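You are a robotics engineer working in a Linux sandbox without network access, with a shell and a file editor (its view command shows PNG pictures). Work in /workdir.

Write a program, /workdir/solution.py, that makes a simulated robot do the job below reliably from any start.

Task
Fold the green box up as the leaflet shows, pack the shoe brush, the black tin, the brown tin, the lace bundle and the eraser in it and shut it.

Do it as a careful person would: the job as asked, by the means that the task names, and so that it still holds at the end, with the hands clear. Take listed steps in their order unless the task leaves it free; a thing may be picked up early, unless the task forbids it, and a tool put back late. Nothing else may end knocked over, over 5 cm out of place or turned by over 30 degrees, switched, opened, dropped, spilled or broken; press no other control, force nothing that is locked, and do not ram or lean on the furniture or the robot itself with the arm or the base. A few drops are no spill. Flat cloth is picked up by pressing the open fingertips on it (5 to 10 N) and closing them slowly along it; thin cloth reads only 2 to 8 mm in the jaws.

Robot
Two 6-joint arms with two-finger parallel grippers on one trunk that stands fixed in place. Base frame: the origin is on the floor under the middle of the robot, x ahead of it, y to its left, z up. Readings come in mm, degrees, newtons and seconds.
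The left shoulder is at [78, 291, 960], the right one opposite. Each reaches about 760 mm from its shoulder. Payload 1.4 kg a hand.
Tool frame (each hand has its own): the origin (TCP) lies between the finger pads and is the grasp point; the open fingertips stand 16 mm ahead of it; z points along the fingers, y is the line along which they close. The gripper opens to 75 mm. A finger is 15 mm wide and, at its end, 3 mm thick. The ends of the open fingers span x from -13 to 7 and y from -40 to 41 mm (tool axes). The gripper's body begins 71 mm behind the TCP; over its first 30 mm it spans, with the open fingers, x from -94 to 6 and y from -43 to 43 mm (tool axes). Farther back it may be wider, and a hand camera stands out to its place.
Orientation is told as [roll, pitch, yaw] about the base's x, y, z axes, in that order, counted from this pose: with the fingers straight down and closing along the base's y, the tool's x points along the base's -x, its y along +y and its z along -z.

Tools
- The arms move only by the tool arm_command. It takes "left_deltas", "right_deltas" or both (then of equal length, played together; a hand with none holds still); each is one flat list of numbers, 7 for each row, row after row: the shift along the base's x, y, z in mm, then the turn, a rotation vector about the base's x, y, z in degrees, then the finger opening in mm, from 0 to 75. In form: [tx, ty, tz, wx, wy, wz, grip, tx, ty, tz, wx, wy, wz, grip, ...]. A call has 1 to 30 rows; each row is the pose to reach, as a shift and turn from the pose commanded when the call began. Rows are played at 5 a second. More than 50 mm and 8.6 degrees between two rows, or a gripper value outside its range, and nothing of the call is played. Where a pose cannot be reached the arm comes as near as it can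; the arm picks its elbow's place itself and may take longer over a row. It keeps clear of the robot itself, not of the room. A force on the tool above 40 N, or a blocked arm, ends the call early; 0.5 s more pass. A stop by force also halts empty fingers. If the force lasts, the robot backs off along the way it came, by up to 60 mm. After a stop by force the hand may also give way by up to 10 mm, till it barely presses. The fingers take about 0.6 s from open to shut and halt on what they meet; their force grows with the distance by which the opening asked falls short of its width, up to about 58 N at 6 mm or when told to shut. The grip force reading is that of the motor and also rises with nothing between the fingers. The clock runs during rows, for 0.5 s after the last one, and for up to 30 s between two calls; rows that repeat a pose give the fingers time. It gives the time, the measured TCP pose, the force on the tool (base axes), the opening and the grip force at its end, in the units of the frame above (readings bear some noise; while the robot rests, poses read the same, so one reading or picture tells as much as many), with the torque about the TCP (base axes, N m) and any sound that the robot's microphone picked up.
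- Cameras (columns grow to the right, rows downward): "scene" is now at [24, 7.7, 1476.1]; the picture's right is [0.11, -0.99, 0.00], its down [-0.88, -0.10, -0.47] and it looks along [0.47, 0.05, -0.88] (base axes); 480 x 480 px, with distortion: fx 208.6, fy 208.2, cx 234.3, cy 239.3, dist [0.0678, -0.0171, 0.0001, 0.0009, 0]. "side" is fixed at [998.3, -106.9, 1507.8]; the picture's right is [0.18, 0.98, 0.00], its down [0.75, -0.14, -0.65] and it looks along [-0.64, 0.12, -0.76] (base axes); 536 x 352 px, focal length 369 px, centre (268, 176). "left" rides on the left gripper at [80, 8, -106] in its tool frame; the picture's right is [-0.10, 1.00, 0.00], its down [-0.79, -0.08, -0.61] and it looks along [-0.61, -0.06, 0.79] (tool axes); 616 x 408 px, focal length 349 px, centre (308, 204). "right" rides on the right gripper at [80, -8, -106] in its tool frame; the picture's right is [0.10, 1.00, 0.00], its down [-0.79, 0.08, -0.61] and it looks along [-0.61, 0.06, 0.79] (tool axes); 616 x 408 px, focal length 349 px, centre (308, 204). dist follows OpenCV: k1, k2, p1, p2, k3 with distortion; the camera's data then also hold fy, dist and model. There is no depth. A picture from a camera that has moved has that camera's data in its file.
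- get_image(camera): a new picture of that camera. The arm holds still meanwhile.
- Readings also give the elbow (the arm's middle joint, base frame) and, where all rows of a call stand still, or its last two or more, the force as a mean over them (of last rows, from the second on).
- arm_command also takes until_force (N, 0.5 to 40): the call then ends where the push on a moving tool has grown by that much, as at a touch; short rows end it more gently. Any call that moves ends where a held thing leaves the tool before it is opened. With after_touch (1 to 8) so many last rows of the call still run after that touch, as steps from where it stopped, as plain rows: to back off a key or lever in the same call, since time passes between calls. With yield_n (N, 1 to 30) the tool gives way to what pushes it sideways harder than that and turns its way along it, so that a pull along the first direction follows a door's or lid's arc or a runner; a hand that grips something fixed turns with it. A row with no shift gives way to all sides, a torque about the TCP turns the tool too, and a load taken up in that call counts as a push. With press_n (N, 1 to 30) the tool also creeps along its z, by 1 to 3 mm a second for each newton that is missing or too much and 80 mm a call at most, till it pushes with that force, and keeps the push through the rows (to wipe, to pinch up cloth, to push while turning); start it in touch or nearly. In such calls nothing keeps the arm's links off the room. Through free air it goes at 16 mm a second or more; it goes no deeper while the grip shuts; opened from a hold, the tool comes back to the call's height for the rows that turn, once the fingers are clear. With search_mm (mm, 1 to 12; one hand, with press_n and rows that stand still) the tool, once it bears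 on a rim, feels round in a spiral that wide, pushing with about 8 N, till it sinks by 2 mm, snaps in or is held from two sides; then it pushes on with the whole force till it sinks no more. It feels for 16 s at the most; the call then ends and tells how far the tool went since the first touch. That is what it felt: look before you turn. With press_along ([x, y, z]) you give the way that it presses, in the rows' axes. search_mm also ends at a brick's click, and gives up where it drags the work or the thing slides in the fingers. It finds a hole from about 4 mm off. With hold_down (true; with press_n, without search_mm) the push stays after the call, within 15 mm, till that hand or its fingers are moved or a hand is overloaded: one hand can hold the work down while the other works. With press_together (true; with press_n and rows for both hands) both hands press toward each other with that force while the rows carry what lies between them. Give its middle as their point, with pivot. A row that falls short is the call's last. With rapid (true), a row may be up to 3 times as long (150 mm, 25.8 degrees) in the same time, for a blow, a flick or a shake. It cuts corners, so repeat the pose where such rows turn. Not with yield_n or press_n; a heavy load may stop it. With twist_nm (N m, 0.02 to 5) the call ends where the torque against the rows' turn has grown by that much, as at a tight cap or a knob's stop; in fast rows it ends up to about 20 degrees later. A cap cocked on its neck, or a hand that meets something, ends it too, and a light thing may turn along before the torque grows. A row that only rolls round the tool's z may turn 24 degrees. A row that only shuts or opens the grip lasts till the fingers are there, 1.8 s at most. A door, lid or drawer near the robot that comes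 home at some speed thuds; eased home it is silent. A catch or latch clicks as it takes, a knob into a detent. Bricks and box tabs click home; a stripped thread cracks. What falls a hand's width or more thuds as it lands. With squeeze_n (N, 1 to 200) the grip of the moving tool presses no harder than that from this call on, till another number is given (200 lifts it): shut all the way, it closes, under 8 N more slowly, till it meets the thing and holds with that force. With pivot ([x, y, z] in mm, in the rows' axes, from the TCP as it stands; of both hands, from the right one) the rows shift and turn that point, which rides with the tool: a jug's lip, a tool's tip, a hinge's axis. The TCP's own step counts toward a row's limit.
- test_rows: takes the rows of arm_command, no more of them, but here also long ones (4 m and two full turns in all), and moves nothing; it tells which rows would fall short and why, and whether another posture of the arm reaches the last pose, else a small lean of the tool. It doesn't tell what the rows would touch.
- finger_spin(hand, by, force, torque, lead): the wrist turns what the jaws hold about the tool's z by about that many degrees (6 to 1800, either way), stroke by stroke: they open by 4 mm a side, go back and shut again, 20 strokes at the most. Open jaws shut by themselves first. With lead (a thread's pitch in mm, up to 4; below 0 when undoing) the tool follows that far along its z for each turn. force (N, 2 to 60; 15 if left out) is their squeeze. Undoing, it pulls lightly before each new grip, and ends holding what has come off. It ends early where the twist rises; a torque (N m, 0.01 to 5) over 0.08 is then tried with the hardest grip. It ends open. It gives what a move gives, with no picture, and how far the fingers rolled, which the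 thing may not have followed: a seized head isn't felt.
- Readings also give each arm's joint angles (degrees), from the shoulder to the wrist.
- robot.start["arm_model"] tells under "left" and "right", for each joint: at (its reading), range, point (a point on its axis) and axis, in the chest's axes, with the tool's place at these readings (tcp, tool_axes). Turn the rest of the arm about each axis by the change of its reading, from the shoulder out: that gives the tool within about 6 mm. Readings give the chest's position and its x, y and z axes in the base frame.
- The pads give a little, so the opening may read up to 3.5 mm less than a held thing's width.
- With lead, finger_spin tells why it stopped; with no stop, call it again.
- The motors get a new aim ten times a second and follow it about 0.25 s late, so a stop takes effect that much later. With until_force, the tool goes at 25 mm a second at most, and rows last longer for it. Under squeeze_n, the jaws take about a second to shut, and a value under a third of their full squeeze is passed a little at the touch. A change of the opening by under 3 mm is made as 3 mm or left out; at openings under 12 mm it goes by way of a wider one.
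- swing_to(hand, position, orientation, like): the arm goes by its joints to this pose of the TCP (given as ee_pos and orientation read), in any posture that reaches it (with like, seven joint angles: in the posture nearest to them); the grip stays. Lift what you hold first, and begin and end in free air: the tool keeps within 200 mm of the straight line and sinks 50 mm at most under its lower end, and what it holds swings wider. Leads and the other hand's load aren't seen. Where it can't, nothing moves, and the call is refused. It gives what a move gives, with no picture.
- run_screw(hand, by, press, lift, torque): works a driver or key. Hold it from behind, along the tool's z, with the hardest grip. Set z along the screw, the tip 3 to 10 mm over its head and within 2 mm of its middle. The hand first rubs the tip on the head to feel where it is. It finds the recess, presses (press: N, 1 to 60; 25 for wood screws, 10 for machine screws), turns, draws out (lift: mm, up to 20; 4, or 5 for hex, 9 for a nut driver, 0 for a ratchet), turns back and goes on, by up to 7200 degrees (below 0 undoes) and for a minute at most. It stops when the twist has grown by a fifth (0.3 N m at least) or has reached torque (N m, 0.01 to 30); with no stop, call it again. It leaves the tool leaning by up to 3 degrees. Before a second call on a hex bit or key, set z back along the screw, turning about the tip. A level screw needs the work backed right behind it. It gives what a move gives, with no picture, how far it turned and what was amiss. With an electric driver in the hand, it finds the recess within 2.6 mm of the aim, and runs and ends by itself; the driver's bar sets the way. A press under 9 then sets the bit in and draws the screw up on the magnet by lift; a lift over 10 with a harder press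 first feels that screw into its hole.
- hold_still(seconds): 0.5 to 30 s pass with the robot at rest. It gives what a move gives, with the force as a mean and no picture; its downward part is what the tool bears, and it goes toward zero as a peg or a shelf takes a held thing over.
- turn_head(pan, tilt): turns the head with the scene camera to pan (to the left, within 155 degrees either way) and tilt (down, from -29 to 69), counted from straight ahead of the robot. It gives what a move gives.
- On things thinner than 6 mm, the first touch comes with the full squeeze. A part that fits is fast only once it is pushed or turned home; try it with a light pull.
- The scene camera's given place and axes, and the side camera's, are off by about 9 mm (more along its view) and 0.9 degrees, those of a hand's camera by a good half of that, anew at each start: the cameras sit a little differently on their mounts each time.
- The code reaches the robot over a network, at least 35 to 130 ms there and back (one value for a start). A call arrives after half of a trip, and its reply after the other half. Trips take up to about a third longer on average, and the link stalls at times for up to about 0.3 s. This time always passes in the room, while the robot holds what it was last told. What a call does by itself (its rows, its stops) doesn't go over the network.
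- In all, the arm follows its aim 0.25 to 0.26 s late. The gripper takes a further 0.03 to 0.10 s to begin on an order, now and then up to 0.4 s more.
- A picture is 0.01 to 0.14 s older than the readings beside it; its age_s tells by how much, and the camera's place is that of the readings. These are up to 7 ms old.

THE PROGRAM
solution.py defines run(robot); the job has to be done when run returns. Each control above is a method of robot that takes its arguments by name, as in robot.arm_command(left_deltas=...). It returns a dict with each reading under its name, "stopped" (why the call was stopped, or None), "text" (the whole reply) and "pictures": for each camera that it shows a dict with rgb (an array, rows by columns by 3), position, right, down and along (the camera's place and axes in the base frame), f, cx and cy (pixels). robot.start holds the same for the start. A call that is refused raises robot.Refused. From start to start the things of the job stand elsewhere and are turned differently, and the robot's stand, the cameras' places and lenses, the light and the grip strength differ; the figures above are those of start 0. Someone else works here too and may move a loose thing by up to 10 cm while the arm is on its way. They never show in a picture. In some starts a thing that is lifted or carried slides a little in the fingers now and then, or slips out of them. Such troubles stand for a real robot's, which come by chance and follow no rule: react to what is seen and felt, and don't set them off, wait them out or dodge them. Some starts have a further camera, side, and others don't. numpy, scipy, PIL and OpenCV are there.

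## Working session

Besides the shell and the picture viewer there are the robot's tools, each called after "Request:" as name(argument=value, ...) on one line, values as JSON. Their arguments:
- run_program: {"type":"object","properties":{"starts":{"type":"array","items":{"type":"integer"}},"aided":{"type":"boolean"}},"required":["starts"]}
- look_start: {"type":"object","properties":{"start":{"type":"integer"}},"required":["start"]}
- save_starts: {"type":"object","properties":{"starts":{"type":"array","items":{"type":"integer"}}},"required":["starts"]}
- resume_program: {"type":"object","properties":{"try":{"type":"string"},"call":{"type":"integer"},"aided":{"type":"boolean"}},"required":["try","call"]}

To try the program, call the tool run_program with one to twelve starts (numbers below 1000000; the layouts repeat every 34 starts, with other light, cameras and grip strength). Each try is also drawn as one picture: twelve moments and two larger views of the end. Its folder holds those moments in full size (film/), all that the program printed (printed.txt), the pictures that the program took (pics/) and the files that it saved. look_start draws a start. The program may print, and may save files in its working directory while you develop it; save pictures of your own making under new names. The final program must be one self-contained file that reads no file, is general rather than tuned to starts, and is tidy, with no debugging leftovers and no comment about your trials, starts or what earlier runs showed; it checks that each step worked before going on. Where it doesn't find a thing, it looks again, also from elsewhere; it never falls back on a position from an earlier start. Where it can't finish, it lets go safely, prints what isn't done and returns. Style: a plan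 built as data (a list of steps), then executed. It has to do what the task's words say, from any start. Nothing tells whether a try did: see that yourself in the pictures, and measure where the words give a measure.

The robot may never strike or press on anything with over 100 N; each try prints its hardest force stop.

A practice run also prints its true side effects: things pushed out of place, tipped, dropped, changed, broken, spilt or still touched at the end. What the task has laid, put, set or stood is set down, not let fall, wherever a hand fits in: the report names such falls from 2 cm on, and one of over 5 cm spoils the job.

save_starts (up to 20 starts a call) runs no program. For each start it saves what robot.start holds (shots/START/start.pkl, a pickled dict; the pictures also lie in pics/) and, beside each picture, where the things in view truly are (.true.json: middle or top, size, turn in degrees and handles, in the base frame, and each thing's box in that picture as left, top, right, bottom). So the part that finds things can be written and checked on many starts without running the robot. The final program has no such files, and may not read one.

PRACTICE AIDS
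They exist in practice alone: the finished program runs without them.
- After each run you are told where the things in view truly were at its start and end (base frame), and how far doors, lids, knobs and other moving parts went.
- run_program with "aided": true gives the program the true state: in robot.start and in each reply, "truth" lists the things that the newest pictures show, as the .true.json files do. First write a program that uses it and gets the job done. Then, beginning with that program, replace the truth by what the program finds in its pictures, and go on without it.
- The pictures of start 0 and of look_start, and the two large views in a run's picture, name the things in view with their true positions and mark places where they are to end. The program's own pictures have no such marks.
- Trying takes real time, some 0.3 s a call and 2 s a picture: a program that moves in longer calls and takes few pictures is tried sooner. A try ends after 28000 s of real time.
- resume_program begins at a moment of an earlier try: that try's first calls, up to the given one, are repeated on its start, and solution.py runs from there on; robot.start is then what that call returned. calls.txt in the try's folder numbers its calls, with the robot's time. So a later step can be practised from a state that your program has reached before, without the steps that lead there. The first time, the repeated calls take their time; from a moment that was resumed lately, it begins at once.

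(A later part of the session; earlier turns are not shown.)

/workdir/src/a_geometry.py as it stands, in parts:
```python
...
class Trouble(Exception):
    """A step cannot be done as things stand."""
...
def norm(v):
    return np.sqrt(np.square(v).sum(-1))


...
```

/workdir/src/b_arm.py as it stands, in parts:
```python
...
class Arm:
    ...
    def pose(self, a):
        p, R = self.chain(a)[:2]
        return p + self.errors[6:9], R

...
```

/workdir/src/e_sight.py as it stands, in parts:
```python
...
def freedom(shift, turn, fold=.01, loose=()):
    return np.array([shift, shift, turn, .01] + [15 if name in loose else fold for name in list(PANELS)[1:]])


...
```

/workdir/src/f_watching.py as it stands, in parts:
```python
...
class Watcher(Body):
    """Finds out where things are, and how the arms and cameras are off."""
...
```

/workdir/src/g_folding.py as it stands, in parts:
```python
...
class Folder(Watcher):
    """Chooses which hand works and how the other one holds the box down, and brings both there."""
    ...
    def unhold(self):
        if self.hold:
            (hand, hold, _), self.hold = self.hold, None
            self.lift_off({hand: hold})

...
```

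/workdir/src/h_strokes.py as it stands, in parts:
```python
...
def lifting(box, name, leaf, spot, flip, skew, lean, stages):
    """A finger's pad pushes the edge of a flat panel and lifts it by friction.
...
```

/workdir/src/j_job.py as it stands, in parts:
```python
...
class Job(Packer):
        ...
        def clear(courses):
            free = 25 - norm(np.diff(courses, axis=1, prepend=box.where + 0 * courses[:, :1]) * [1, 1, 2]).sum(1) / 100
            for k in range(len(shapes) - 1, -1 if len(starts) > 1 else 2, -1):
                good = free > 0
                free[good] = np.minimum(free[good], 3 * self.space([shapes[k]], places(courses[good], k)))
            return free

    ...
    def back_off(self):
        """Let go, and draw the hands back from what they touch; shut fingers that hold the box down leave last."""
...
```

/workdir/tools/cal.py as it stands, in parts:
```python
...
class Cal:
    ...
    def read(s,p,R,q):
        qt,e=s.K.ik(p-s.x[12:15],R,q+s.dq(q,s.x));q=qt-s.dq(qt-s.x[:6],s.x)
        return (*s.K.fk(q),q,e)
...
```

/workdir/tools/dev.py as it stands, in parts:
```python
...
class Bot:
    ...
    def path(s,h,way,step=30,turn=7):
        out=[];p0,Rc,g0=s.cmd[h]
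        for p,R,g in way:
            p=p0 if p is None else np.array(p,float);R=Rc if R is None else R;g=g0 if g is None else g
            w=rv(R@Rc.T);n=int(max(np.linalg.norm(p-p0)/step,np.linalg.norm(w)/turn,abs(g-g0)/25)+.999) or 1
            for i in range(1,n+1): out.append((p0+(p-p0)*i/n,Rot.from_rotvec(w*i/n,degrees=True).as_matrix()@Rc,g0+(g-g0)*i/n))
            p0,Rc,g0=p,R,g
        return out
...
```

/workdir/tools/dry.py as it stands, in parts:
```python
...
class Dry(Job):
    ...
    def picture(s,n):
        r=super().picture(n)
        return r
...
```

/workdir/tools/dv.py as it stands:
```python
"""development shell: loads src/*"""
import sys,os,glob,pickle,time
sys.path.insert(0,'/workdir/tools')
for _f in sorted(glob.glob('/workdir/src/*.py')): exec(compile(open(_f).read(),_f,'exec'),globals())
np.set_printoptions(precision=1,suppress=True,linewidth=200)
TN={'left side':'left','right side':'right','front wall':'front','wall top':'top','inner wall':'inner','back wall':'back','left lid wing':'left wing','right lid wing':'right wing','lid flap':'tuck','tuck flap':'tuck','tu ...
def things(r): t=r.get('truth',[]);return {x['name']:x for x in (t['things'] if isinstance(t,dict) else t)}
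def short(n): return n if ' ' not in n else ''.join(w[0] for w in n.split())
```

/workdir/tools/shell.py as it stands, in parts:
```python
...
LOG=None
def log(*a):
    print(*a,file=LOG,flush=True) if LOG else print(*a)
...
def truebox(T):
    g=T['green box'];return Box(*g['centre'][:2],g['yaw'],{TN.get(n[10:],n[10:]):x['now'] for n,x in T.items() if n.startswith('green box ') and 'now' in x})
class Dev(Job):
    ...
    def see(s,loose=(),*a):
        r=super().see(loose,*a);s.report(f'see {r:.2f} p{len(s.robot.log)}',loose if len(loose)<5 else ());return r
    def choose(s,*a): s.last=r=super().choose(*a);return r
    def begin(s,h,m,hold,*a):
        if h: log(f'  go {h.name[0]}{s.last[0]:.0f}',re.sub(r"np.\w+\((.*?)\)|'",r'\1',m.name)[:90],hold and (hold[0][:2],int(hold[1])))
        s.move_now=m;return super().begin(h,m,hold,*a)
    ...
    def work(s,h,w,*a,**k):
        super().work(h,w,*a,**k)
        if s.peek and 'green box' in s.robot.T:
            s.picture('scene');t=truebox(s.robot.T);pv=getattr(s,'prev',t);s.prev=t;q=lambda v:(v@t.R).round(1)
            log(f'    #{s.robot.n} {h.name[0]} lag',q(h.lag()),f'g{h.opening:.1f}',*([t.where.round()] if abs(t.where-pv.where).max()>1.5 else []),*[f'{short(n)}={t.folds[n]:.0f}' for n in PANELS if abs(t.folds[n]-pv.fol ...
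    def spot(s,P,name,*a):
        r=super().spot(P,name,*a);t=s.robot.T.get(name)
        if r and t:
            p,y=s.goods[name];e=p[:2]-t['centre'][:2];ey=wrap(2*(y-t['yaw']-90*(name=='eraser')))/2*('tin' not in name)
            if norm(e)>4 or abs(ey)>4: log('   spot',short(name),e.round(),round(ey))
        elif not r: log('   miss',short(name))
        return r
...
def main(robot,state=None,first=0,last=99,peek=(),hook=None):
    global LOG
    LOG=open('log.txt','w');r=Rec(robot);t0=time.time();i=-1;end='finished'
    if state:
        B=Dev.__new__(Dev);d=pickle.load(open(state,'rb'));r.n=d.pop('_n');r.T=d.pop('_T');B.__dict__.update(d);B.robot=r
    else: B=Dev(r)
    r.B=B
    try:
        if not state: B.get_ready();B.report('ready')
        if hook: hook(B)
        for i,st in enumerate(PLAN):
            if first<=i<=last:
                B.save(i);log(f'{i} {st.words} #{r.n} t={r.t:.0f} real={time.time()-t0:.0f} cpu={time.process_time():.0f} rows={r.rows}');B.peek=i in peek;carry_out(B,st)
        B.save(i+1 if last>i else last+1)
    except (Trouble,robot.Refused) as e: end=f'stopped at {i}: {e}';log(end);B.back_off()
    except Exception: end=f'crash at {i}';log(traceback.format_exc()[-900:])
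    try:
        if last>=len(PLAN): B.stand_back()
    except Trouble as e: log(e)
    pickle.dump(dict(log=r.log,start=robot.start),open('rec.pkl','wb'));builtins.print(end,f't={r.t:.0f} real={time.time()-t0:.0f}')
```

```bash
cd /workdir; cat > solution.py <<'E'
import sys
sys.path.insert(0,'/workdir/tools')
from shell import *
def run(robot): main(robot,last=2)
E
./py -c "import solution"
```

```text
(no output)
```

Request:
run_program(starts=[2,12,1], aided=true)

```text
start 2: the program ran to its end; ended at 565 s after 278 calls; force stops 0; side effects: none; picture: runs/069_start2/film.png
truly, at the start (base frame, mm): green box middle [299.0, 164.0, 741.0], turned 66.0 degrees; shoe brush middle [590.0, -86.0, 760.0], turned -47.0 degrees; green box inside top [298.0, 165.0, 743.0], turned 66.0 degrees; black tin middle [630.0, 12.0, 759.0], turned -47.0 degrees; brown tin middle [691.0, -54.0, 759.0], turned -47.0 degrees; lace bundle middle [490.0, -124.0, 758.0], turned -47.0 degrees; eraser middle [557.0, -196.0, 759.0], turned -47.0 degrees; green box front wall middle [408.0, 116.0, 741.0], turned to -0.0 degrees (shut 90.0, open 0.0); green box left side middle [248.0, 47.0, 741.0], turned to 0.0 degrees (shut 90.0, open 0.0); green box wall top middle [435.0, 104.0, 741.0], turned to -0.0 degrees (shut 90.0, open 0.0); green box left front ear middle [355.0, -1.0, 741.0], turned to -0.0 degrees (shut 90.0, open 0.0); green box back wall middle [191.0, 212.0, 741.0], turned to -0.0 degrees (shut 90.0, open 0.0); green box right side middle [351.0, 281.0, 741.0], turned to 0.0 degrees (shut 90.0, open 0.0); green box inner wall middle [462.0, 92.0, 741.0], turned to -0.0 degrees (shut 90.0, open 0.0); green box left back ear middle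 [140.0, 94.0, 741.0], turned to 0.0 degrees (shut 90.0, open 0.0); green box right front ear middle [459.0, 234.0, 741.0], turned to -0.0 degrees (shut 90.0, open 0.0)
truly, at the end (base frame, mm): green box middle [355.0, 150.0, 741.0], turned 62.0 degrees; shoe brush middle [590.0, -86.0, 760.0], turned -47.0 degrees; green box inside top [353.0, 151.0, 743.0], turned 62.0 degrees; black tin middle [630.0, 12.0, 759.0], turned -47.0 degrees; brown tin middle [691.0, -54.0, 759.0], turned -47.0 degrees; lace bundle middle [490.0, -124.0, 758.0], turned -47.0 degrees; eraser middle [557.0, -196.0, 759.0], turned -47.0 degrees; green box right back ear middle [302.0, 302.0, 767.0], turned to -11.8 degrees (shut 90.0, open 0.0); green box right lid wing middle [202.0, 364.0, 742.0], turned to 0.1 degrees (shut 90.0, open 0.0); green box back wall middle [250.0, 205.0, 742.0], turned to 0.0 degrees (shut 90.0, open 0.0); green box lid middle [150.0, 258.0, 742.0], turned to -0.0 degrees (shut 90.0, open 0.0); green box right side middle [403.0, 242.0, 768.0], turned to 85.1 degrees (shut 90.0, open 0.0); green box left front ear middle [408.0, -1.0, 767.0], turned to -9.3 degrees (shut 90.0, open 0.0); green box left side middle [306.0, 58.0, 768.0], turned to 83.3 degrees (shut 90.0, open 0.0); green box left back ear middle [200.0, 108.0, 767.0], turned to -9.3 degrees (shut 90.0, open 0.0); box leaflet middle [554.0, 354.0, 873.0], turned -42.0 degrees
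truly, parts that move: green box front wall turns from 90 (shut) to 0 (open) degrees: -0 at the start, -0 to 0.3 on the way, 0.1 at the end; green box left side turns from 90 (shut) to 0 (open) degrees: 0 at the start, 0 to 144.6 on the way, 83.3 at the end; green box wall top turns from 90 (shut) to 0 (open) degrees: -0 at the start, -0 to -0 on the way, 0 at the end; green box left front ear turns from 90 (shut) to 0 (open) degrees: -0 at the start, -23 to 0.3 on the way, -9.3 at the end; green box back wall turns from 90 (shut) to 0 (open) degrees: -0 at the start, -0.4 to 0.4 on the way, 0 at the end; green box right side turns from 90 (shut) to 0 (open) degrees: 0 at the start, 0 to 146.1 on the way, 85.1 at the end; green box inner wall turns from 90 (shut) to 0 (open) degrees: -0 at the start, -0 to -0 on the way, -0 at the end; green box left back ear turns from 90 (shut) to 0 (open) degrees: 0 at the start, -23 to 0.1 on the way, -9.3 at the end
finished t=565 real=902

start 12: the program ran to its end; ended at 539 s after 242 calls; force stops 0; side effects: none; picture: runs/069_start12/film.png
truly, at the start (base frame, mm): green box middle [339.0, 81.0, 741.0], turned 39.0 degrees; shoe brush middle [586.0, -159.0, 760.0], turned -49.0 degrees; green box inside top [338.0, 82.0, 743.0], turned 39.0 degrees; black tin middle [628.0, -63.0, 759.0], turned -49.0 degrees; brown tin middle [687.0, -131.0, 759.0], turned -49.0 degrees; lace bundle middle [484.0, -194.0, 758.0], turned -49.0 degrees; eraser middle [548.0, -268.0, 759.0], turned -49.0 degrees; green box left side middle [239.0, 0.0, 741.0], turned to 0.0 degrees (shut 90.0, open 0.0); green box back wall middle [264.0, 173.0, 741.0], turned to -0.0 degrees (shut 90.0, open 0.0); green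 box left back ear middle [165.0, 92.0, 741.0], turned to 0.0 degrees (shut 90.0, open 0.0); green box left front ear middle [313.0, -91.0, 741.0], turned to -0.0 degrees (shut 90.0, open 0.0); green box front wall middle [413.0, -11.0, 741.0], turned to -0.0 degrees (shut 90.0, open 0.0); green box right side middle [438.0, 161.0, 741.0], turned to 0.0 degrees (shut 90.0, open 0.0); green box right back ear middle [364.0, 253.0, 741.0], turned to 0.0 degrees (shut 90.0, open 0.0); green box lid middle [193.0, 261.0, 741.0], turned to 0.0 degrees (shut 90.0, open 0.0); green box wall top middle [432.0, -34.0, 741.0], turned to -0.0 degrees (shut 90.0, open 0.0)
truly, at the end (base frame, mm): green box middle [338.0, 43.0, 742.0], turned 34.0 degrees; shoe brush middle [586.0, -159.0, 760.0], turned -49.0 degrees; green box inside top [337.0, 44.0, 743.0], turned 34.0 degrees; black tin middle [628.0, -63.0, 759.0], turned -49.0 degrees; brown tin middle [687.0, -131.0, 759.0], turned -49.0 degrees; lace bundle middle [484.0, -194.0, 758.0], turned -49.0 degrees; eraser middle [548.0, -268.0, 759.0], turned -49.0 degrees; green box left front ear middle [313.0, -116.0, 767.0], turned to -11.9 degrees (shut 90.0, open 0.0); green box right lid wing middle [303.0, 303.0, 742.0], turned to 0.1 degrees (shut 90.0, open 0.0); green box lid middle [207.0, 234.0, 741.0], turned to 0.0 degrees (shut 90.0, open 0.0); green box right back ear middle [363.0, 201.0, 767.0], turned to -12.8 degrees (shut 90.0, open 0.0); green box wall top middle [421.0, -80.0, 742.0], turned to -0.0 degrees (shut 90.0, open 0.0); green box front wall middle [405.0, -55.0, 742.0], turned to 0.0 degrees (shut 90.0, open 0.0); green box inner wall middle [438.0, -104.0, 742.0], turned to -0.0 degrees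 (shut 90.0, open 0.0); green box left side middle [252.0, -16.0, 768.0], turned to 85.0 degrees (shut 90.0, open 0.0); green box back wall middle [271.0, 140.0, 742.0], turned to -0.0 degrees (shut 90.0, open 0.0)
truly, parts that move: green box left side turns from 90 (shut) to 0 (open) degrees: 0 at the start, 0 to 146.1 on the way, 85 at the end; green box back wall turns from 90 (shut) to 0 (open) degrees: -0 at the start, -0.2 to 0.6 on the way, -0 at the end; green box left back ear turns from 90 (shut) to 0 (open) degrees: 0 at the start, -12 to 0 on the way, -12 at the end; green box left front ear turns from 90 (shut) to 0 (open) degrees: -0 at the start, -27.3 to 0.2 on the way, -11.9 at the end; green box front wall turns from 90 (shut) to 0 (open) degrees: -0 at the start, -0 to 0.2 on the way, 0 at the end; green box right side turns from 90 (shut) to 0 (open) degrees: 0 at the start, 0 to 146.3 on the way, 85.8 at the end; green box right back ear turns from 90 (shut) to 0 (open) degrees: 0 at the start, -27.9 to 0 on the way, -12.8 at the end; green box lid turns from 90 (shut) to 0 (open) degrees: 0 at the start, 0 to 0.6 on the way, 0 at the end
finished t=538 real=847

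start 1: the program ran to its end; ended at 575 s after 291 calls; force stops 0; side effects: none; picture: runs/069_start1/film.png
truly, at the start (base frame, mm): green box middle [345.0, 188.0, 741.0], turned 59.0 degrees; shoe brush middle [599.0, -74.0, 760.0], turned -45.0 degrees; green box inside top [344.0, 189.0, 743.0], turned 59.0 degrees; black tin middle [635.0, 25.0, 759.0], turned -45.0 degrees; brown tin middle [698.0, -39.0, 759.0], turned -45.0 degrees; lace bundle middle [500.0, -116.0, 758.0], turned -45.0 degrees; eraser middle [569.0, -186.0, 759.0], turned -45.0 degrees; green box left side middle [279.0, 78.0, 741.0], turned to 0.0 degrees (shut 90.0, open 0.0); green box back wall middle [244.0, 249.0, 741.0], turned to -0.0 degrees (shut 90.0, open 0.0); green box left back ear middle [178.0, 139.0, 741.0], turned to 0.0 degrees (shut 90.0, open 0.0); green box front wall middle [447.0, 127.0, 741.0], turned to -0.0 degrees (shut 90.0, open 0.0); green box left front ear middle [380.0, 17.0, 741.0], turned to -0.0 degrees (shut 90.0, open 0.0); green box wall top middle [472.0, 111.0, 741.0], turned to -0.0 degrees (shut 90.0, open 0.0); green box right side middle [411.0, 298.0, 741.0], turned to 0.0 degrees (shut 90.0, open 0.0); green box right back ear middle [311.0, 358.0, 741.0], turned to 0.0 degrees (shut 90.0, open 0.0); green box inner wall middle [497.0, 96.0, 741.0], turned to -0.0 degrees (shut 90.0, open 0.0)
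truly, at the end (base frame, mm): green box middle [309.0, 107.0, 742.0], turned 5.0 degrees; shoe brush middle [599.0, -74.0, 760.0], turned -45.0 degrees; green box inside top [309.0, 109.0, 743.0], turned 5.0 degrees; black tin middle [635.0, 25.0, 759.0], turned -45.0 degrees; brown tin middle [698.0, -39.0, 759.0], turned -45.0 degrees; lace bundle middle [500.0, -116.0, 758.0], turned -45.0 degrees; eraser middle [569.0, -186.0, 759.0], turned -45.0 degrees; green box lid middle [291.0, 338.0, 741.0], turned to 0.0 degrees (shut 90.0, open 0.0); green box inner wall middle [323.0, -70.0, 742.0], turned to 0.0 degrees (shut 90.0, open 0.0); green box back wall middle [300.0, 225.0, 742.0], turned to -0.0 degrees (shut 90.0, open 0.0); green box wall top middle [321.0, -40.0, 742.0], turned to 0.0 degrees (shut 90.0, open 0.0); green box left back ear middle [190.0, 215.0, 768.0], turned to -15.7 degrees (shut 90.0, open 0.0); green box right front ear middle [392.0, 24.0, 771.0], turned to 86.4 degrees (shut 90.0, open 0.0); green box right back ear middle [410.0, 233.0, 767.0], turned to -11.6 degrees (shut 90.0, open 0.0); green box front wall middle [319.0, -11.0, 742.0], turned to 0.0 degrees (shut 90.0, open 0.0); green box left lid wing middle [173.0, 332.0, 742.0], turned to 0.3 degrees (shut 90.0, open 0.0)
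truly, parts that move: green box left side turns from 90 (shut) to 0 (open) degrees: 0 at the start, 0 to 148.3 on the way, 87.7 at the end; green box back wall turns from 90 (shut) to 0 (open) degrees: -0 at the start, -0.7 to 0.4 on the way, -0 at the end; green box left back ear turns from 90 (shut) to 0 (open) degrees: 0 at the start, -33.8 to 0 on the way, -15.7 at the end; green box front wall turns from 90 (shut) to 0 (open) degrees: -0 at the start, -0 to 0.2 on the way, 0 at the end; green box left front ear turns from 90 (shut) to 0 (open) degrees: -0 at the start, -33.9 to 0.3 on the way, -15.7 at the end; green box wall top turns from 90 (shut) to 0 (open) degrees: -0 at the start, -0 to -0 on the way, 0 at the end; green box right side turns from 90 (shut) to 0 (open) degrees: 0 at the start, 0 to 146 on the way, 83.4 at the end; green box right back ear turns from 90 (shut) to 0 (open) degrees: 0 at the start, -26.9 to 0 on the way, -11.6 at the end
finished t=574 real=913
```

```bash
cd /workdir; for n in 2 12 1; do echo == $n; cat runs/069_start$n/log.txt; done
```

```text
== 2
   spot sb [ 3. 11.] 0
   spot bt [ -7. -13.] 0
   spot bt [ 5. 10.] 0
   spot lb [-2.  6.] -1
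   spot eraser [2. 4.] 1
  #50 ready [299. 164.  66.] e [-1.9  0.2  0.2] 
0 raise the right side #50 t=105 real=144 cpu=6 rows=395
  go l29 [lifting, right, right, (154.4, 0), 1, 0, 0, ((19, 10), (45, 7.5), (153, 5))] (array([-40., -20.]), 341)
  #56 see 0.91 p24 [299. 164.  66.] e [-2.5  1.2  0. ] 
  #81 see 0.84 p27 [299. 165.  66.] e [-1.9  0.3  0.3] right=87-0 rfe=-12+11 rbe=-12+12 
1 raise the left side #81 t=174 real=255 cpu=8 rows=593
  go r19 [lifting, left, left, (-154.4, -70), -1, 0, -18, ((19, 10), (45, 7.5), (153, 5))] (array([ 40., -60.]), 422)
  #87 see 0.85 p30 [299. 165.  66.] e [-3.3 -0.   0.5] rfe=-12+11 rbe=-12+11 
raise the left side: the finger slipped off the card's edge
  #100 see 0.87 p33 [300. 164.  66.] e [-2.8  0.6  0.5] left=0-1 rfe=-12+10 rbe=-12+11 
  go r14 [lifting, left, left, (-154.4, -35), -1, 0, -18, ((19, 10), (45, 7.5), (153, 5))] (array([ 40., -20.]), 278)
  #106 see 0.82 p36 [300. 164.  66.] e [-4.1  0.4  0.3] rfe=-12+10 rbe=-12+11 
raise the left side: the finger slipped off the card's edge
  #118 see 0.87 p39 [300. 164.  66.] e [-2.3  0.4  0.4] left=0-0 rfe=-12+8 rbe=-12+11 
  shift [63. -4.  4.]
  go l30 [carrying, right, -40, -30, -1] None
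  #122 see 0.88 p42 [300. 164.  66.] e [-2.9  0.9  0.4] rfe=-12+8 rbe=-12+10 
  #133 see 0.89 p45 [361. 159.  71.] e [-1.5  0.8 -0.2] rfe=-12+6 rbe=-12+9 
  go r25 [lifting, left, left, (-154.4, -70), -1, 12, 0, ((19, 10), (45, 7.5), (153, 5))] (array([ 40., -60.]), 438)
  #138 see 0.90 p48 [361. 159.  71.] e [-1.8 -0.7 -0.5] rfe=-12+6 rbe=-12+9 
raise the left side: the finger slipped off the card's edge
  #151 see 0.91 p51 [362. 158.  70.] e [-1.6  0.   0.5] left=0-2 rbe=-12+9 
  go r21 [lifting, left, left, (-154.4, -70), -1, 0, 0, ((19, 10), (45, 7.5), (153, 5))] (array([ 40., -60.]), 422)
  #157 see 0.89 p54 [362. 158.  70.] e [-4.  -0.7  0.6] rbe=-12+8 
   ! 161 ['stopped in row 8 (right hand): the arm was blocked (hand on something outside); the commanded pose is now the ']
raise the left side: a move was cut short: stopped in row 8 (right hand): the arm was blocked (hand on something outside); the commanded pose is now the measured one
  #170 see 0.92 p57 [363. 157.  70.] e [-1.9  0.1  0.5] left=4-2 rbe=-12+8 
  go r24 [lifting, left, left, (-154.4, -35), -1, 0, 0, ((19, 10), (45, 7.5), (153, 5))] (array([ 40., -20.]), 422)
  #175 see 0.89 p60 [363. 157.  70.] e [-3.8  0.3  0.6] rbe=-12+7 
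   ! 179 ['stopped in row 6 (right hand): the arm was blocked (hand on something outside); the commanded pose is now the ']
raise the left side: a move was cut short: stopped in row 6 (right hand): the arm was blocked (hand on something outside); the commanded pose is now the measured one
  #190 see 0.92 p63 [365. 156.  71.] e [-1.   0.1 -0.3] left=6-2 rbe=-12+6 
  go r24 [lifting, left, left, (-154.4, 0), -1, 0, -18, ((19, 10), (45, 7.5), (153, 5))] (array([40., 20.]), 422)
  #195 see 0.88 p66 [365. 156.  71.] e [-2.6  0.2 -0. ] rbe=-12+6 
  #219 see 0.88 p69 [367. 156.  71.] e [ 0.2 -0.4 -0.2] left=86-1 lfe=-9+9 lbe=-9+9 rbe=-12+5 
2 fold the right front ear in #219 t=445 real=674 cpu=36 rows=1391
  shift [-15. -11. -10.]
  go l30 [carrying, left, -40, -15, 1] None
  #224 see 0.88 p72 [367. 156.  71.] e [-1.5 -0.5 -0.6] lfe=-9+8 lbe=-9+9 
  #234 see 0.89 p75 [354. 149.  62.] e [-1.1  0.1  0. ] lfe=-9+7 lbe=-9+8 
  go l19 [pinching, right front ear, (143.0, -132.0), -165.00000000000003, -1, 95, {right: 87}] (array([-20.,   0.]), 190)
  #239 see 0.89 p78 [354. 149.  62.] e [-2.7  2.  -0.2] lfe=-9+7 lbe=-9+8 
  #254 see 0.88 p81 [355. 150.  62.] e [-1.3  0.6  0.3] lfe=-9+7 lbe=-9+7 rfe=55-1 
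  go l27 [pinching, right front ear, (143.0, -132.0), -180.0, 1, 146, {right: 87}] (array([20., 50.]), 190)
  #261 see 0.93 p84 [355. 150.  62.] e [-2.4  1.4  0. ] lbe=-9+7 
  #278 see 0.90 p87 [355. 150.  62.] e [-1.1  1.6  0.5] lfe=-9+7 lbe=-9+6 rfe=86-1 
== 12
   spot sb [ 9. 15.] 0
   spot bt [ 116. -182.] 0
   spot bt [12. 15.] 0
   spot lb [4. 9.] 2
   spot eraser [8. 5.] 9
   spot bt [ 0. -5.] 0
   spot lb [-11. -19.] -10
   miss lb
   miss lb
   spot lb [1. 7.] -1
  #54 ready [339.  81.  39.] e [-4.1  1.4  0.5] 
0 raise the right side #54 t=120 real=165 cpu=7 rows=466
  go l29 [lifting, right, right, (154.4, -70), 1, 0, 0, ((19, 10), (45, 7.5), (153, 5))] (array([-40., -60.]), 191)
  #60 see 0.94 p29 [339.  81.  39.] e [-4.3  2.   0.5] 
raise the right side: the finger slipped off the card's edge
  #72 see 0.97 p32 [342.  84.  39.] e [-4.   2.3  0.6] right=3+0 
  go l29 [lifting, right, right, (154.4, -35), 1, 0, 0, ((19, 10), (45, 7.5), (153, 5))] (array([-40., -20.]), 298)
  #79 see 0.88 p35 [342.  84.  39.] e [-4.7  2.9  0.8] 
  #105 see 0.93 p38 [342.  84.  39.] e [-3.5 -0.   0.6] right=85-3 rfe=-8+9 rbe=-8+8 
  go l29 [lifting, right, right, (154.4, 0), 1, 0, 0, ((19, 10), (45, 7.5), (153, 5))] (array([-40., -60.]), 191)
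  #110 see 0.90 p41 [342.  84.  39.] e [-5.5  0.   0.9] rfe=-8+9 rbe=-8+7 
  #126 see 0.84 p44 [342.  85.  39.] e [-3.1  1.6  0.8] right=87-0 rfe=-13+12 rbe=-13+12 
1 raise the left side #126 t=267 real=395 cpu=11 rows=902
  shift [25. 39. 27.]
  go l30 [carrying, right, -40, -30, -1] None
  #130 see 0.88 p47 [342.  85.  39.] e [-4.4  1.   0.7] rfe=-13+12 rbe=-13+11 
  #140 see 0.92 p50 [363. 123.  66.] e [-5.3  3.8  0.3] rfe=-13+11 rbe=-13+11 
  go r25 [lifting, left, left, (-154.4, -70), -1, 12, 0, ((19, 10), (45, 7.5), (153, 5))] (array([ 40., -60.]), 438)
  #145 see 0.93 p53 [363. 123.  66.] e [-4.7  1.2  0.3] rfe=-13+11 rbe=-13+11 
raise the left side: the finger slipped off the card's edge
  #157 see 0.89 p56 [364. 123.  66.] e [-4.5  3.   0.5] left=0-2 rfe=-13+11 rbe=-13+10 
  go r24 [lifting, left, left, (-154.4, -70), -1, 0, 0, ((19, 10), (45, 7.5), (153, 5))] (array([ 40., -60.]), 438)
  #162 see 0.90 p59 [364. 123.  66.] e [-4.8  0.7  0.3] rfe=-13+11 rbe=-13+10 
  #186 see 0.84 p62 [365. 122.  66.] e [-4.7  3.8  0.4] left=87-0 lfe=-12+10 lbe=-12+12 rfe=-13+11 rbe=-13+9 
2 fold the right front ear in #186 t=418 real=627 cpu=36 rows=1332
  go l19 [pinching, right front ear, (143.0, -132.0), -165.00000000000003, -1, 95, {right: 87}] (array([-20.,  50.]), 190)
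  #191 see 0.92 p65 [365. 122.  66.] e [-4.7  6.2  0.3] lfe=-12+10 lbe=-12+12 rfe=-13+11 rbe=-13+9 
  #206 see 0.88 p68 [366. 124.  66.] e [-4.   2.9  0.7] lfe=-12+10 lbe=-12+11 rfe=56-1 rbe=-13+8 
  shift [-28. -78. -32.]
  go r30 [carrying, left, 0, -15, 1] None
  #210 see 0.90 p71 [366. 124.  66.] e [-4.3  4.5  0.7] lfe=-12+10 lbe=-12+11 rbe=-13+7 
  #220 see 0.86 p74 [338.  43.  34.] e [-3.6  1.7  0.8] lfe=-12+10 lbe=-12+11 rbe=-13+7 
  go r30 [pinching, right front ear, (143.0, -132.0), 165.00000000000003, 1, 146, {right: 87}] (array([ 20., 190.]), 242)
  #226 see 0.88 p77 [338.  43.  34.] e [-5.1  1.7  1.1] lfe=-12+10 lbe=-12+11 rbe=-13+6 
  #242 see 0.86 p80 [338.  43.  34.] e [-2.1  2.6  0.9] lfe=-12+10 rfe=87-1 
== 1
   spot sb [-10.  13.] -1
   spot bt [-16. -12.] 0
   spot bt [-6. 12.] 0
   spot lb [-15.   7.] -2
   spot eraser [-7. 10.] 3
   miss eraser
   miss eraser
   miss eraser
   spot eraser [-10.   4.] -11
  #70 ready [345. 188.  59.] e [-14.6   0.8   0. ] 
0 raise the right side #70 t=130 real=178 cpu=7 rows=468
  go l29 [lifting, right, right, (154.4, -70), 1, 0, 0, ((19, 10), (45, 7.5), (153, 5))] (array([-40., -60.]), 191)
  #75 see 0.94 p29 [345. 188.  59.] e [-16.    1.7  -0.1] 
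raise the right side: the finger slipped off the card's edge
  #93 see 0.97 p32 [346. 188.  59.] e [-15.4   1.6  -0. ] right=0+1 
  go l30 [lifting, right, right, (154.4, -35), 1, 0, 0, ((19, 10), (45, 7.5), (153, 5))] (array([-40., -20.]), 191)
  #100 see 0.95 p35 [346. 188.  59.] e [-16.9   2.5  -0.1] 
  #126 see 0.89 p38 [346. 189.  59.] e [-14.8   1.2   0.1] right=87-3 rfe=-12+12 rbe=-12+11 
1 raise the left side #126 t=237 real=356 cpu=10 rows=781
  go r16 [lifting, left, left, (-154.4, -70), -1, 0, -18, ((19, 10), (45, 7.5), (153, 5))] (array([ 40., -60.]), 438)
  #132 see 0.87 p41 [346. 189.  59.] e [-16.   -0.2   0. ] rfe=-12+12 rbe=-12+11 
raise the left side: the finger slipped off the card's edge
  #144 see 0.86 p44 [346. 188.  59.] e [-15.6   1.7   0.2] left=0-0 rfe=-12+11 rbe=-12+11 
  shift [ 10. -11.  17.]
  go l30 [carrying, right, -40, -30, -1] None
  #148 see 0.90 p47 [346. 188.  59.] e [-15.6   1.9   0.1] rfe=-12+11 rbe=-12+11 
  #160 see 0.86 p50 [353. 179.  76.] e [-15.1   0.4  -0. ] rfe=-12+10 rbe=-12+10 
  go r27 [lifting, left, left, (-154.4, -35), -1, 0, 0, ((19, 10), (45, 7.5), (153, 5))] (array([ 40., -20.]), 422)
  #165 see 0.82 p53 [353. 179.  76.] e [-16.8  -0.7  -0. ] rfe=-12+10 rbe=-12+10 
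   ! 169 ['stopped in row 8 (right hand): the arm was blocked (hand on something outside); the commanded pose is now the ']
raise the left side: a move was cut short: stopped in row 8 (right hand): the arm was blocked (hand on something outside); the commanded pose is now the measured one
  #178 see 0.85 p56 [355. 178.  76.] e [-15.4   0.3   0. ] left=4-0 rfe=-12+8 rbe=-12+10 
  go r21 [lifting, left, left, (-154.4, -70), -1, 24, 0, ((19, 10), (45, 7.5), (153, 5))] (array([ 40., -60.]), 438)
  #183 see 0.86 p59 [355. 178.  76.] e [-15.   -0.8  -0.3] rfe=-12+9 rbe=-12+9 
   ! 187 ['stopped in row 6 (right hand): the arm was blocked (hand on something outside); the commanded pose is now the ']
raise the left side: a move was cut short: stopped in row 6 (right hand): the arm was blocked (hand on something outside); the commanded pose is now the measured one
  #196 see 0.87 p62 [356. 178.  76.] e [-15.6   0.6   0.4] left=6-0 rfe=-12+7 rbe=-12+9 
  go r21 [lifting, left, left, (-154.4, 0), -1, 0, 0, ((19, 10), (45, 7.5), (153, 5))] (array([40., 20.]), 422)
  #202 see 0.79 p65 [356. 178.  76.] e [-16.3  -0.2   0.3] rfe=-12+7 rbe=-12+9 
  #222 see 0.83 p68 [358. 177.  76.] e [-14.9   1.5   0.1] left=88-1 lfe=-16+16 lbe=-16+16 rfe=-12+6 rbe=-12+9 
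2 fold the right front ear in #222 t=442 real=663 cpu=33 rows=1414
  go l19 [pinching, right front ear, (143.0, -132.0), -180.0, -1, 95, {right: 87}] (array([-20.,  50.]), 202)
  #229 see 0.90 p71 [358. 177.  76.] e [-15.1   4.3  -0.2] lfe=-16+16 lbe=-16+16 rfe=-12+6 rbe=-12+9 
  #245 see 0.83 p74 [358. 178.  76.] e [-14.3   1.9   0.3] lfe=-16+16 lbe=-16+16 rfe=56-2 rbe=-12+8 
  go l13 [pinching, right front ear, (143.0, -132.0), 165.00000000000003, -1, 120, {right: 87}] (array([-65.,  50.]), 33)
fold the right front ear in: a move was cut short: left hand out of reach, approached as far as the arm can: row 12 (row 12: the arm would meet the other arm; short by 8.0 mm and 2.0 degrees)
  #254 see 0.84 p77 [358. 178.  76.] e [-14.    1.7   0.2] lfe=-16+16 lbe=-16+16 rfe=56-2 rbe=-12+8 
  shift [-49. -72. -72.]
  go l30 [carrying, right, -40, -15, -1] None
  #259 see 0.83 p80 [358. 178.  76.] e [-13.6   1.1  -0. ] lfe=-16+15 lbe=-16+15 rbe=-12+8 
  #270 see 0.87 p83 [309. 107.   5.] e [-13.8   0.2  -0.3] lfe=-16+15 lbe=-16+15 rbe=-12+7 
  go r30 [pinching, right front ear, (143.0, -132.0), 165.00000000000003, 1, 146, {right: 87}] (array([-65., 190.]), 243)
  #276 see 0.88 p86 [309. 107.   5.] e [-15.6  -0.1  -0. ] lbe=-16+15 rbe=-12+6 
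  #291 see 0.86 p89 [309. 107.   5.] e [-14.1   1.   -0.4] lfe=-16+15 lbe=-16+15 rfe=86-1 
```

```bash
cd /workdir; ls runs/069_start2 | head -20; sed -n '86,101p;157,163p' runs/069_start2/calls.txt | cut -c1-220; cat tools/calls.py; free -m; du -sh runs; df -h /workdir | tail -1
```

```text
calls.txt
film
film.png
log.txt
pics
printed.txt
rec.pkl
solution.py
state_0.pkl
state_1.pkl
state_2.pkl
state_3.pkl
86 183.2 s get_image
87 183.3 s get_image
88 185.0 s arm_command
89 187.1 s arm_command
90 190.1 s arm_command
91 192.5 s arm_command
92 194.7 s hold_still
93 197.1 s arm_command
94 199.0 s arm_command
95 202.0 s arm_command
96 204.9 s arm_command
97 205.9 s arm_command
98 206.1 s get_image
99 206.2 s get_image
100 206.4 s get_image
101 210.5 s arm_command
157 318.8 s get_image
158 320.4 s arm_command
159 322.5 s arm_command
160 325.6 s arm_command
161 328.3 s arm_command
162 329.8 s arm_command
163 331.6 s arm_command
"""python3 tools/calls.py RUN: the call number of each see()"""
import sys,glob,pickle
run=sorted(glob.glob('/workdir/runs/%s*'%sys.argv[1]))[0]
L=[l.split() for l in open(run+'/calls.txt')];L=[l for l in L if l[0].isdigit()]
print(' '.join(l[0]+('i' if l[3]=='get_image' else '') for l in L[-int(sys.argv[2]):]))
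               total        used        free      shared  buff/cache   available
Mem:            3984         331        3588          13         294        3653
Swap:              0           0           0
1.3G	runs
/dev/vda        252G  3.7G   78G   5% /
```

```bash
cd /workdir; grep -n "def \|hold" tools/ops.py | head -40; ls; ls runs | tail -30 | tr '\n' ' '
```

```text
3:def fake(B): return B.robot.__class__.__name__=='Fake'
4:def lift(B,name,moves,spots,n,wait=8):
11:                B.robot.hold_still(seconds=wait if k==n-1 else 1.5);B.say(h,part,m.tips[part])
14:    B.work(h,m.parts['away'],12);B.unhold();B.see('end')
16:def side(B,name):
20:def pinch(B,name,moves,sp,press,wait=8):
24:    B.work(h,W[8:],8);B.robot.hold_still(seconds=wait);B.say(h,'top',8*Z);B.see('top',show=sh,full=(h.name,))
25:    B.work(h,m.parts['ease'],10);B.work(h,m.parts['open'],rest=3);B.work(h,m.parts['away'],12);B.unhold();B.see('end',show=sh)
27:def earspots(name): return [(u,v,3) for u in(-50,0,50) for v in((0,50,118,190) if 'front' in name else(0,-50))]
28:def ear(B,name): pinch(B,name,ear_moves(B.box,name),earspots(name),14)
30:def front_moves(box,stages=((13.5,9.5),(42,4),(88,3))): return [lifting(box,'front','inner',(u,v),f,sl,stages) for u,v in((-85,-203.3),(-25,-203.3),(25,-203.3),(85,-203.3)) for f in(1,-1) for sl in(0,12)]
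31:def goto(B,make,spots,press,need=15):
36:def roll_moves(box): return [rolling(box,u,f,sl) for u in(-60,-30,0,30,60) for f in(1,-1) for sl in(-20,0,20) if -f*u<50]
37:def sound(B): print([l for l in B.reply['text'].split('\n') if 'sound' in l or 'click' in l])
38:def roll(B):
44:    B.work(h,m.parts['open'],rest=3);B.work(h,m.parts['away'],12);B.unhold();B.see('end',show=sh)
46:def grips(boxes,slants=(-30,-15,0,15,30),vs=(-40,0,40)):
48:def line(box,place):
50:def carry(B,moves,show=()):
56:        B.robot.hold_still(seconds=8)
61:def goto(B,make,spots,press,need=15):
68:def tip_plan(B,top=80):
70:    def progress(bs): return np.array([(b.folds['base']/top)**1.3 if b.folds['base']==b.folds['back'] and shapes.index(b)<=top//10 else 1+max(1-b.folds['base']/rest,0) for b in bs])[:,None]
71:    def places(P,bs):
73:    def clear(P):
82:    def rate(P,m,h): return B.rate(h,m,places(P,m.keys[4]))[0]
91:def swing_moves(b): return [swinging(b,leaf,sp,f,sl,ln,e) for leaf,sp in (('tuck',(-60,362)),('tuck',(0,362)),('tuck',(60,362))) for f in(1,-1) for sl in(-20,0,20) for ln in(-20,0) for e in(60,40)]
93:def swing(B):
96:    B.robot.hold_still(seconds=8);B.work(h,m.parts['ease'],15);B.work(h,m.parts['away'],15);B.unhold();B.see('end',show=sh,full=('scene',h.name))
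98:def wing(B,name):
100:def shut_moves(b): return [shutting(b,u,f,sl,ln) for u in(-50,0,50) for f in(1,-1) for sl in(0,-15,15) for ln in(-30,-10)]
101:def tuck(B):
104:def shut(B):
106:    def go(w,tag,step=8): B.work(h,w,step,rest=2);B.say(h,tag,0*Z);B.see(tag,show=sh,full=(h.name,))
108:    B.unhold();B.make_way(B.other(h),m.swept(h),m.keys[4])
110:    B.robot.hold_still(seconds=8);go(m.parts['away'],'away');B.robot.hold_still(seconds=10);B.see('end',show=sh,full=(h.name,'scene'))
cal0.pkl
cal12.pkl
lay.pkl
pics
py
runs
shots
solution.py
src
start0
states
tools
v
050_start12 051_start12 052_start12 053_start12 054_start12 055_start12 056_start12 057_start12 058_start12 059_start12 060_start12 061_start12 062_start12 063_start12 064_start12 065_start12 066_start12 067_start12 067_start5 068_start0 068_start14 068_start20 068_start27 068_start33 068_start5 068_start7 068_start8 069_start1 069_start12 069_start2 
```

```bash
cd /workdir; sed -n 4,19p tools/ops.py; sed -n 29,35p tools/ops.py
```

```text
def lift(B,name,moves,spots,n,wait=8):
    h,m=B.begin(moves,spots,18);shift=0
    for k in range(n):
        for part,step in(('meet',8),('lift',5),('ease',8)):
            part+=f' {k}';B.work(h,m.parts[part],step,shift)
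            if part=='meet 0': shift=(h.at(0*Z)-m.parts[part][-1][0])*Z;B.say(h,part,m.tips[part]);print()
            if part[0]=='l':
                B.robot.hold_still(seconds=wait if k==n-1 else 1.5);B.say(h,part,m.tips[part])
                if norm(h.at(0*Z)-m.parts[part][-1][0])>22 and k<n-1: B.see();raise Trouble('slip')
            if part[0]!='m': B.see(part,'side',[name,'top','inner'])
    B.work(h,m.parts['away'],12);B.unhold();B.see('end')
    if fake(B): B.box=m.boxes[-1]
def side(B,name):
    s=PANELS[name][1][0]
    moves=[lifting(B.box,name,name,(s*154.4,v),f,sl,((19,10),(45,7.5),(155,5))) for v in(-70,-35,0,35,70) for f in(1,-1) for sl in(0,12,24)]
    lift(B,name,moves,[(-s*u,v,3) for u in(0,40) for v in(-60,-20,20,60)],3)
FRONTSPOTS=[(u,v,3) for u in(-60,-20,20,60) for v in(-40,0,40)]
def front_moves(box,stages=((13.5,9.5),(42,4),(88,3))): return [lifting(box,'front','inner',(u,v),f,sl,stages) for u,v in((-85,-203.3),(-25,-203.3),(25,-203.3),(85,-203.3)) for f in(1,-1) for sl in(0,12)]
def goto(B,make,spots,press,need=15):
    b=B.box;M=make(b);sc=B.choose(M,(b.x,b.y,b.yaw),spots,press)[0]
    if sc<need:
        s2,pl=B.survey(M,spots,press);print('  survey',round(sc),'->',round(s2),pl)
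        if s2>sc+3: B.slide(*pl);B.box0=B.box;(fake(B) or B.see('slid',show=[]))
```

```bash
cd /workdir; python3 - <<'E'
s=open('tools/shell.py').read()
s=s.replace("    def spot(s,P,name,*a):",'''    def tip(s,h,tip=TIP):
        """the true place of a point of the tool in the box's axes, from the hand's camera; and the estimate"""
        P=s.picture(h.name);t=truebox(s.robot.T);b=s.box;turn=t.R@b.R.T
        P.eye,P.axes=t.origin+turn@(P.eye-b.origin),turn@P.axes;P.doubt=np.repeat([5,1.],3)
        share=fit(t,[P],freedom(.01,.01),(20,16,12,8,5,5,3,3))[1]
        R=P.axes@(rot(h.errors[12:15])@h.mount[1]).T;p=P.eye-R@(h.mount[0]+h.errors[9:12])
        return (p+R@tip-t.origin)@t.R,(h.at(tip)-b.origin)@b.R,share,t
    def play(s,tracks,**k):
        try: super().play(tracks,**k)
        finally:
            if s.box: print(f'#{s.robot.n}',*[f'{h.name[0]} lag {(h.lag()@s.box.R).round(1)} F {(h.wrench[:3]@s.box.R).round(1)} dev {(h.command-h.read).round(1)} g{h.opening:.1f} |' for h in tracks],file=DETAIL,flush=True)
    def spot(s,P,name,*a):''')
s=s.replace("    global LOG\n    LOG=open('log.txt','w');","    global LOG,DETAIL\n    LOG=open('log.txt','w');DETAIL=open('detail.txt','w');")
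s=s.replace("print(f'#{s.robot.n}',*","builtins.print(f'#{s.robot.n}',*")
open('tools/shell.py','w').write(s)
E
cat > solution.py <<'E'
import sys
sys.path.insert(0,'/workdir/tools')
from shell import *
def trial(B,name,v,flip,st,u,press,hand):
    s=PANELS[name][1][0]
    m=lifting(B.box,name,name,(s*154.4,v),flip,*st,((12,10),(45,7.5),(153,5)))
    sc,h,m,hold=B.choose([m],B.box.where,[(-s*u,w,CARD) for w in(-60,-20,20,60)],press,[hand])
    if sc<5: return False
    B.tried.clear()
    try:
        h,m=Folder.begin(B,h,m,hold,press);tip=np.array([6.5*np.sign(st[1] or st[0]),np.sign(dot(m.ways[0][1][:,1],s*B.box.R[:,0]))*25,16])
        f=lambda p:f'{s*p[0]-154.4:.1f},{p[2]:.1f}'
        W=m.parts['meet 0'];B.work(h,W[:4],8);p,e,sh,t=B.tip(h,tip);out=f'down {f(p)} ({f(e)})'
        B.work(h,W[4:],8);p,e,sh,t=B.tip(h,tip);out+=f' met {f(p)} ({f(e)}) {sh:.1f} dev{abs(h.command-h.read).max():.0f}'
        shift=-h.lag()*Z
        try:
            B.work(h,m.parts['lift 0'],5.5,shift);p,e,sh,t=B.tip(h,tip);B.picture('scene');t=truebox(B.robot.T)
            out+=f' up {f(p)} ({f(e)}) fold {t.folds[name]:.0f} z {B.robot.T["green box"]["centre"][2]:.1f} dev{abs(h.command-h.read).max():.0f}'
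        finally: log(h.name[0],v,flip,st,'hold',hold[0][:2],press,out)
        if norm(h.lag())>24: raise Trouble('slip')
        B.work(h,m.parts['ease 0'],9,shift);B.unhold()
        p,R=h.pose(h.target);B.work(h,[(p+35*Z,R,50,np.zeros(6))],14)
    except Trouble as e:
        log('  ',str(e)[:70]);B.back_off()
    return True
def hook(B):
    B.see=lambda *a:Watcher.see(B,*a)
    rng=np.random.default_rng(int(abs(B.box.x)))
    for name,hand in(('right',B.left),('left',B.right)):
        n=0
        for k in range(200):
            if trial(B,name,int(rng.choice([-70,-35,0,35])),int(rng.choice([1,-1])),STANCES[rng.choice([0,0,0,1,2,3,5])],int(rng.choice([0,40])),int(rng.choice([15,18])),hand): n+=1
            if n==6: break
def run(robot): main(robot,last=-1,hook=hook)
E
./py -c "import solution"
```

```text
(no output)
```

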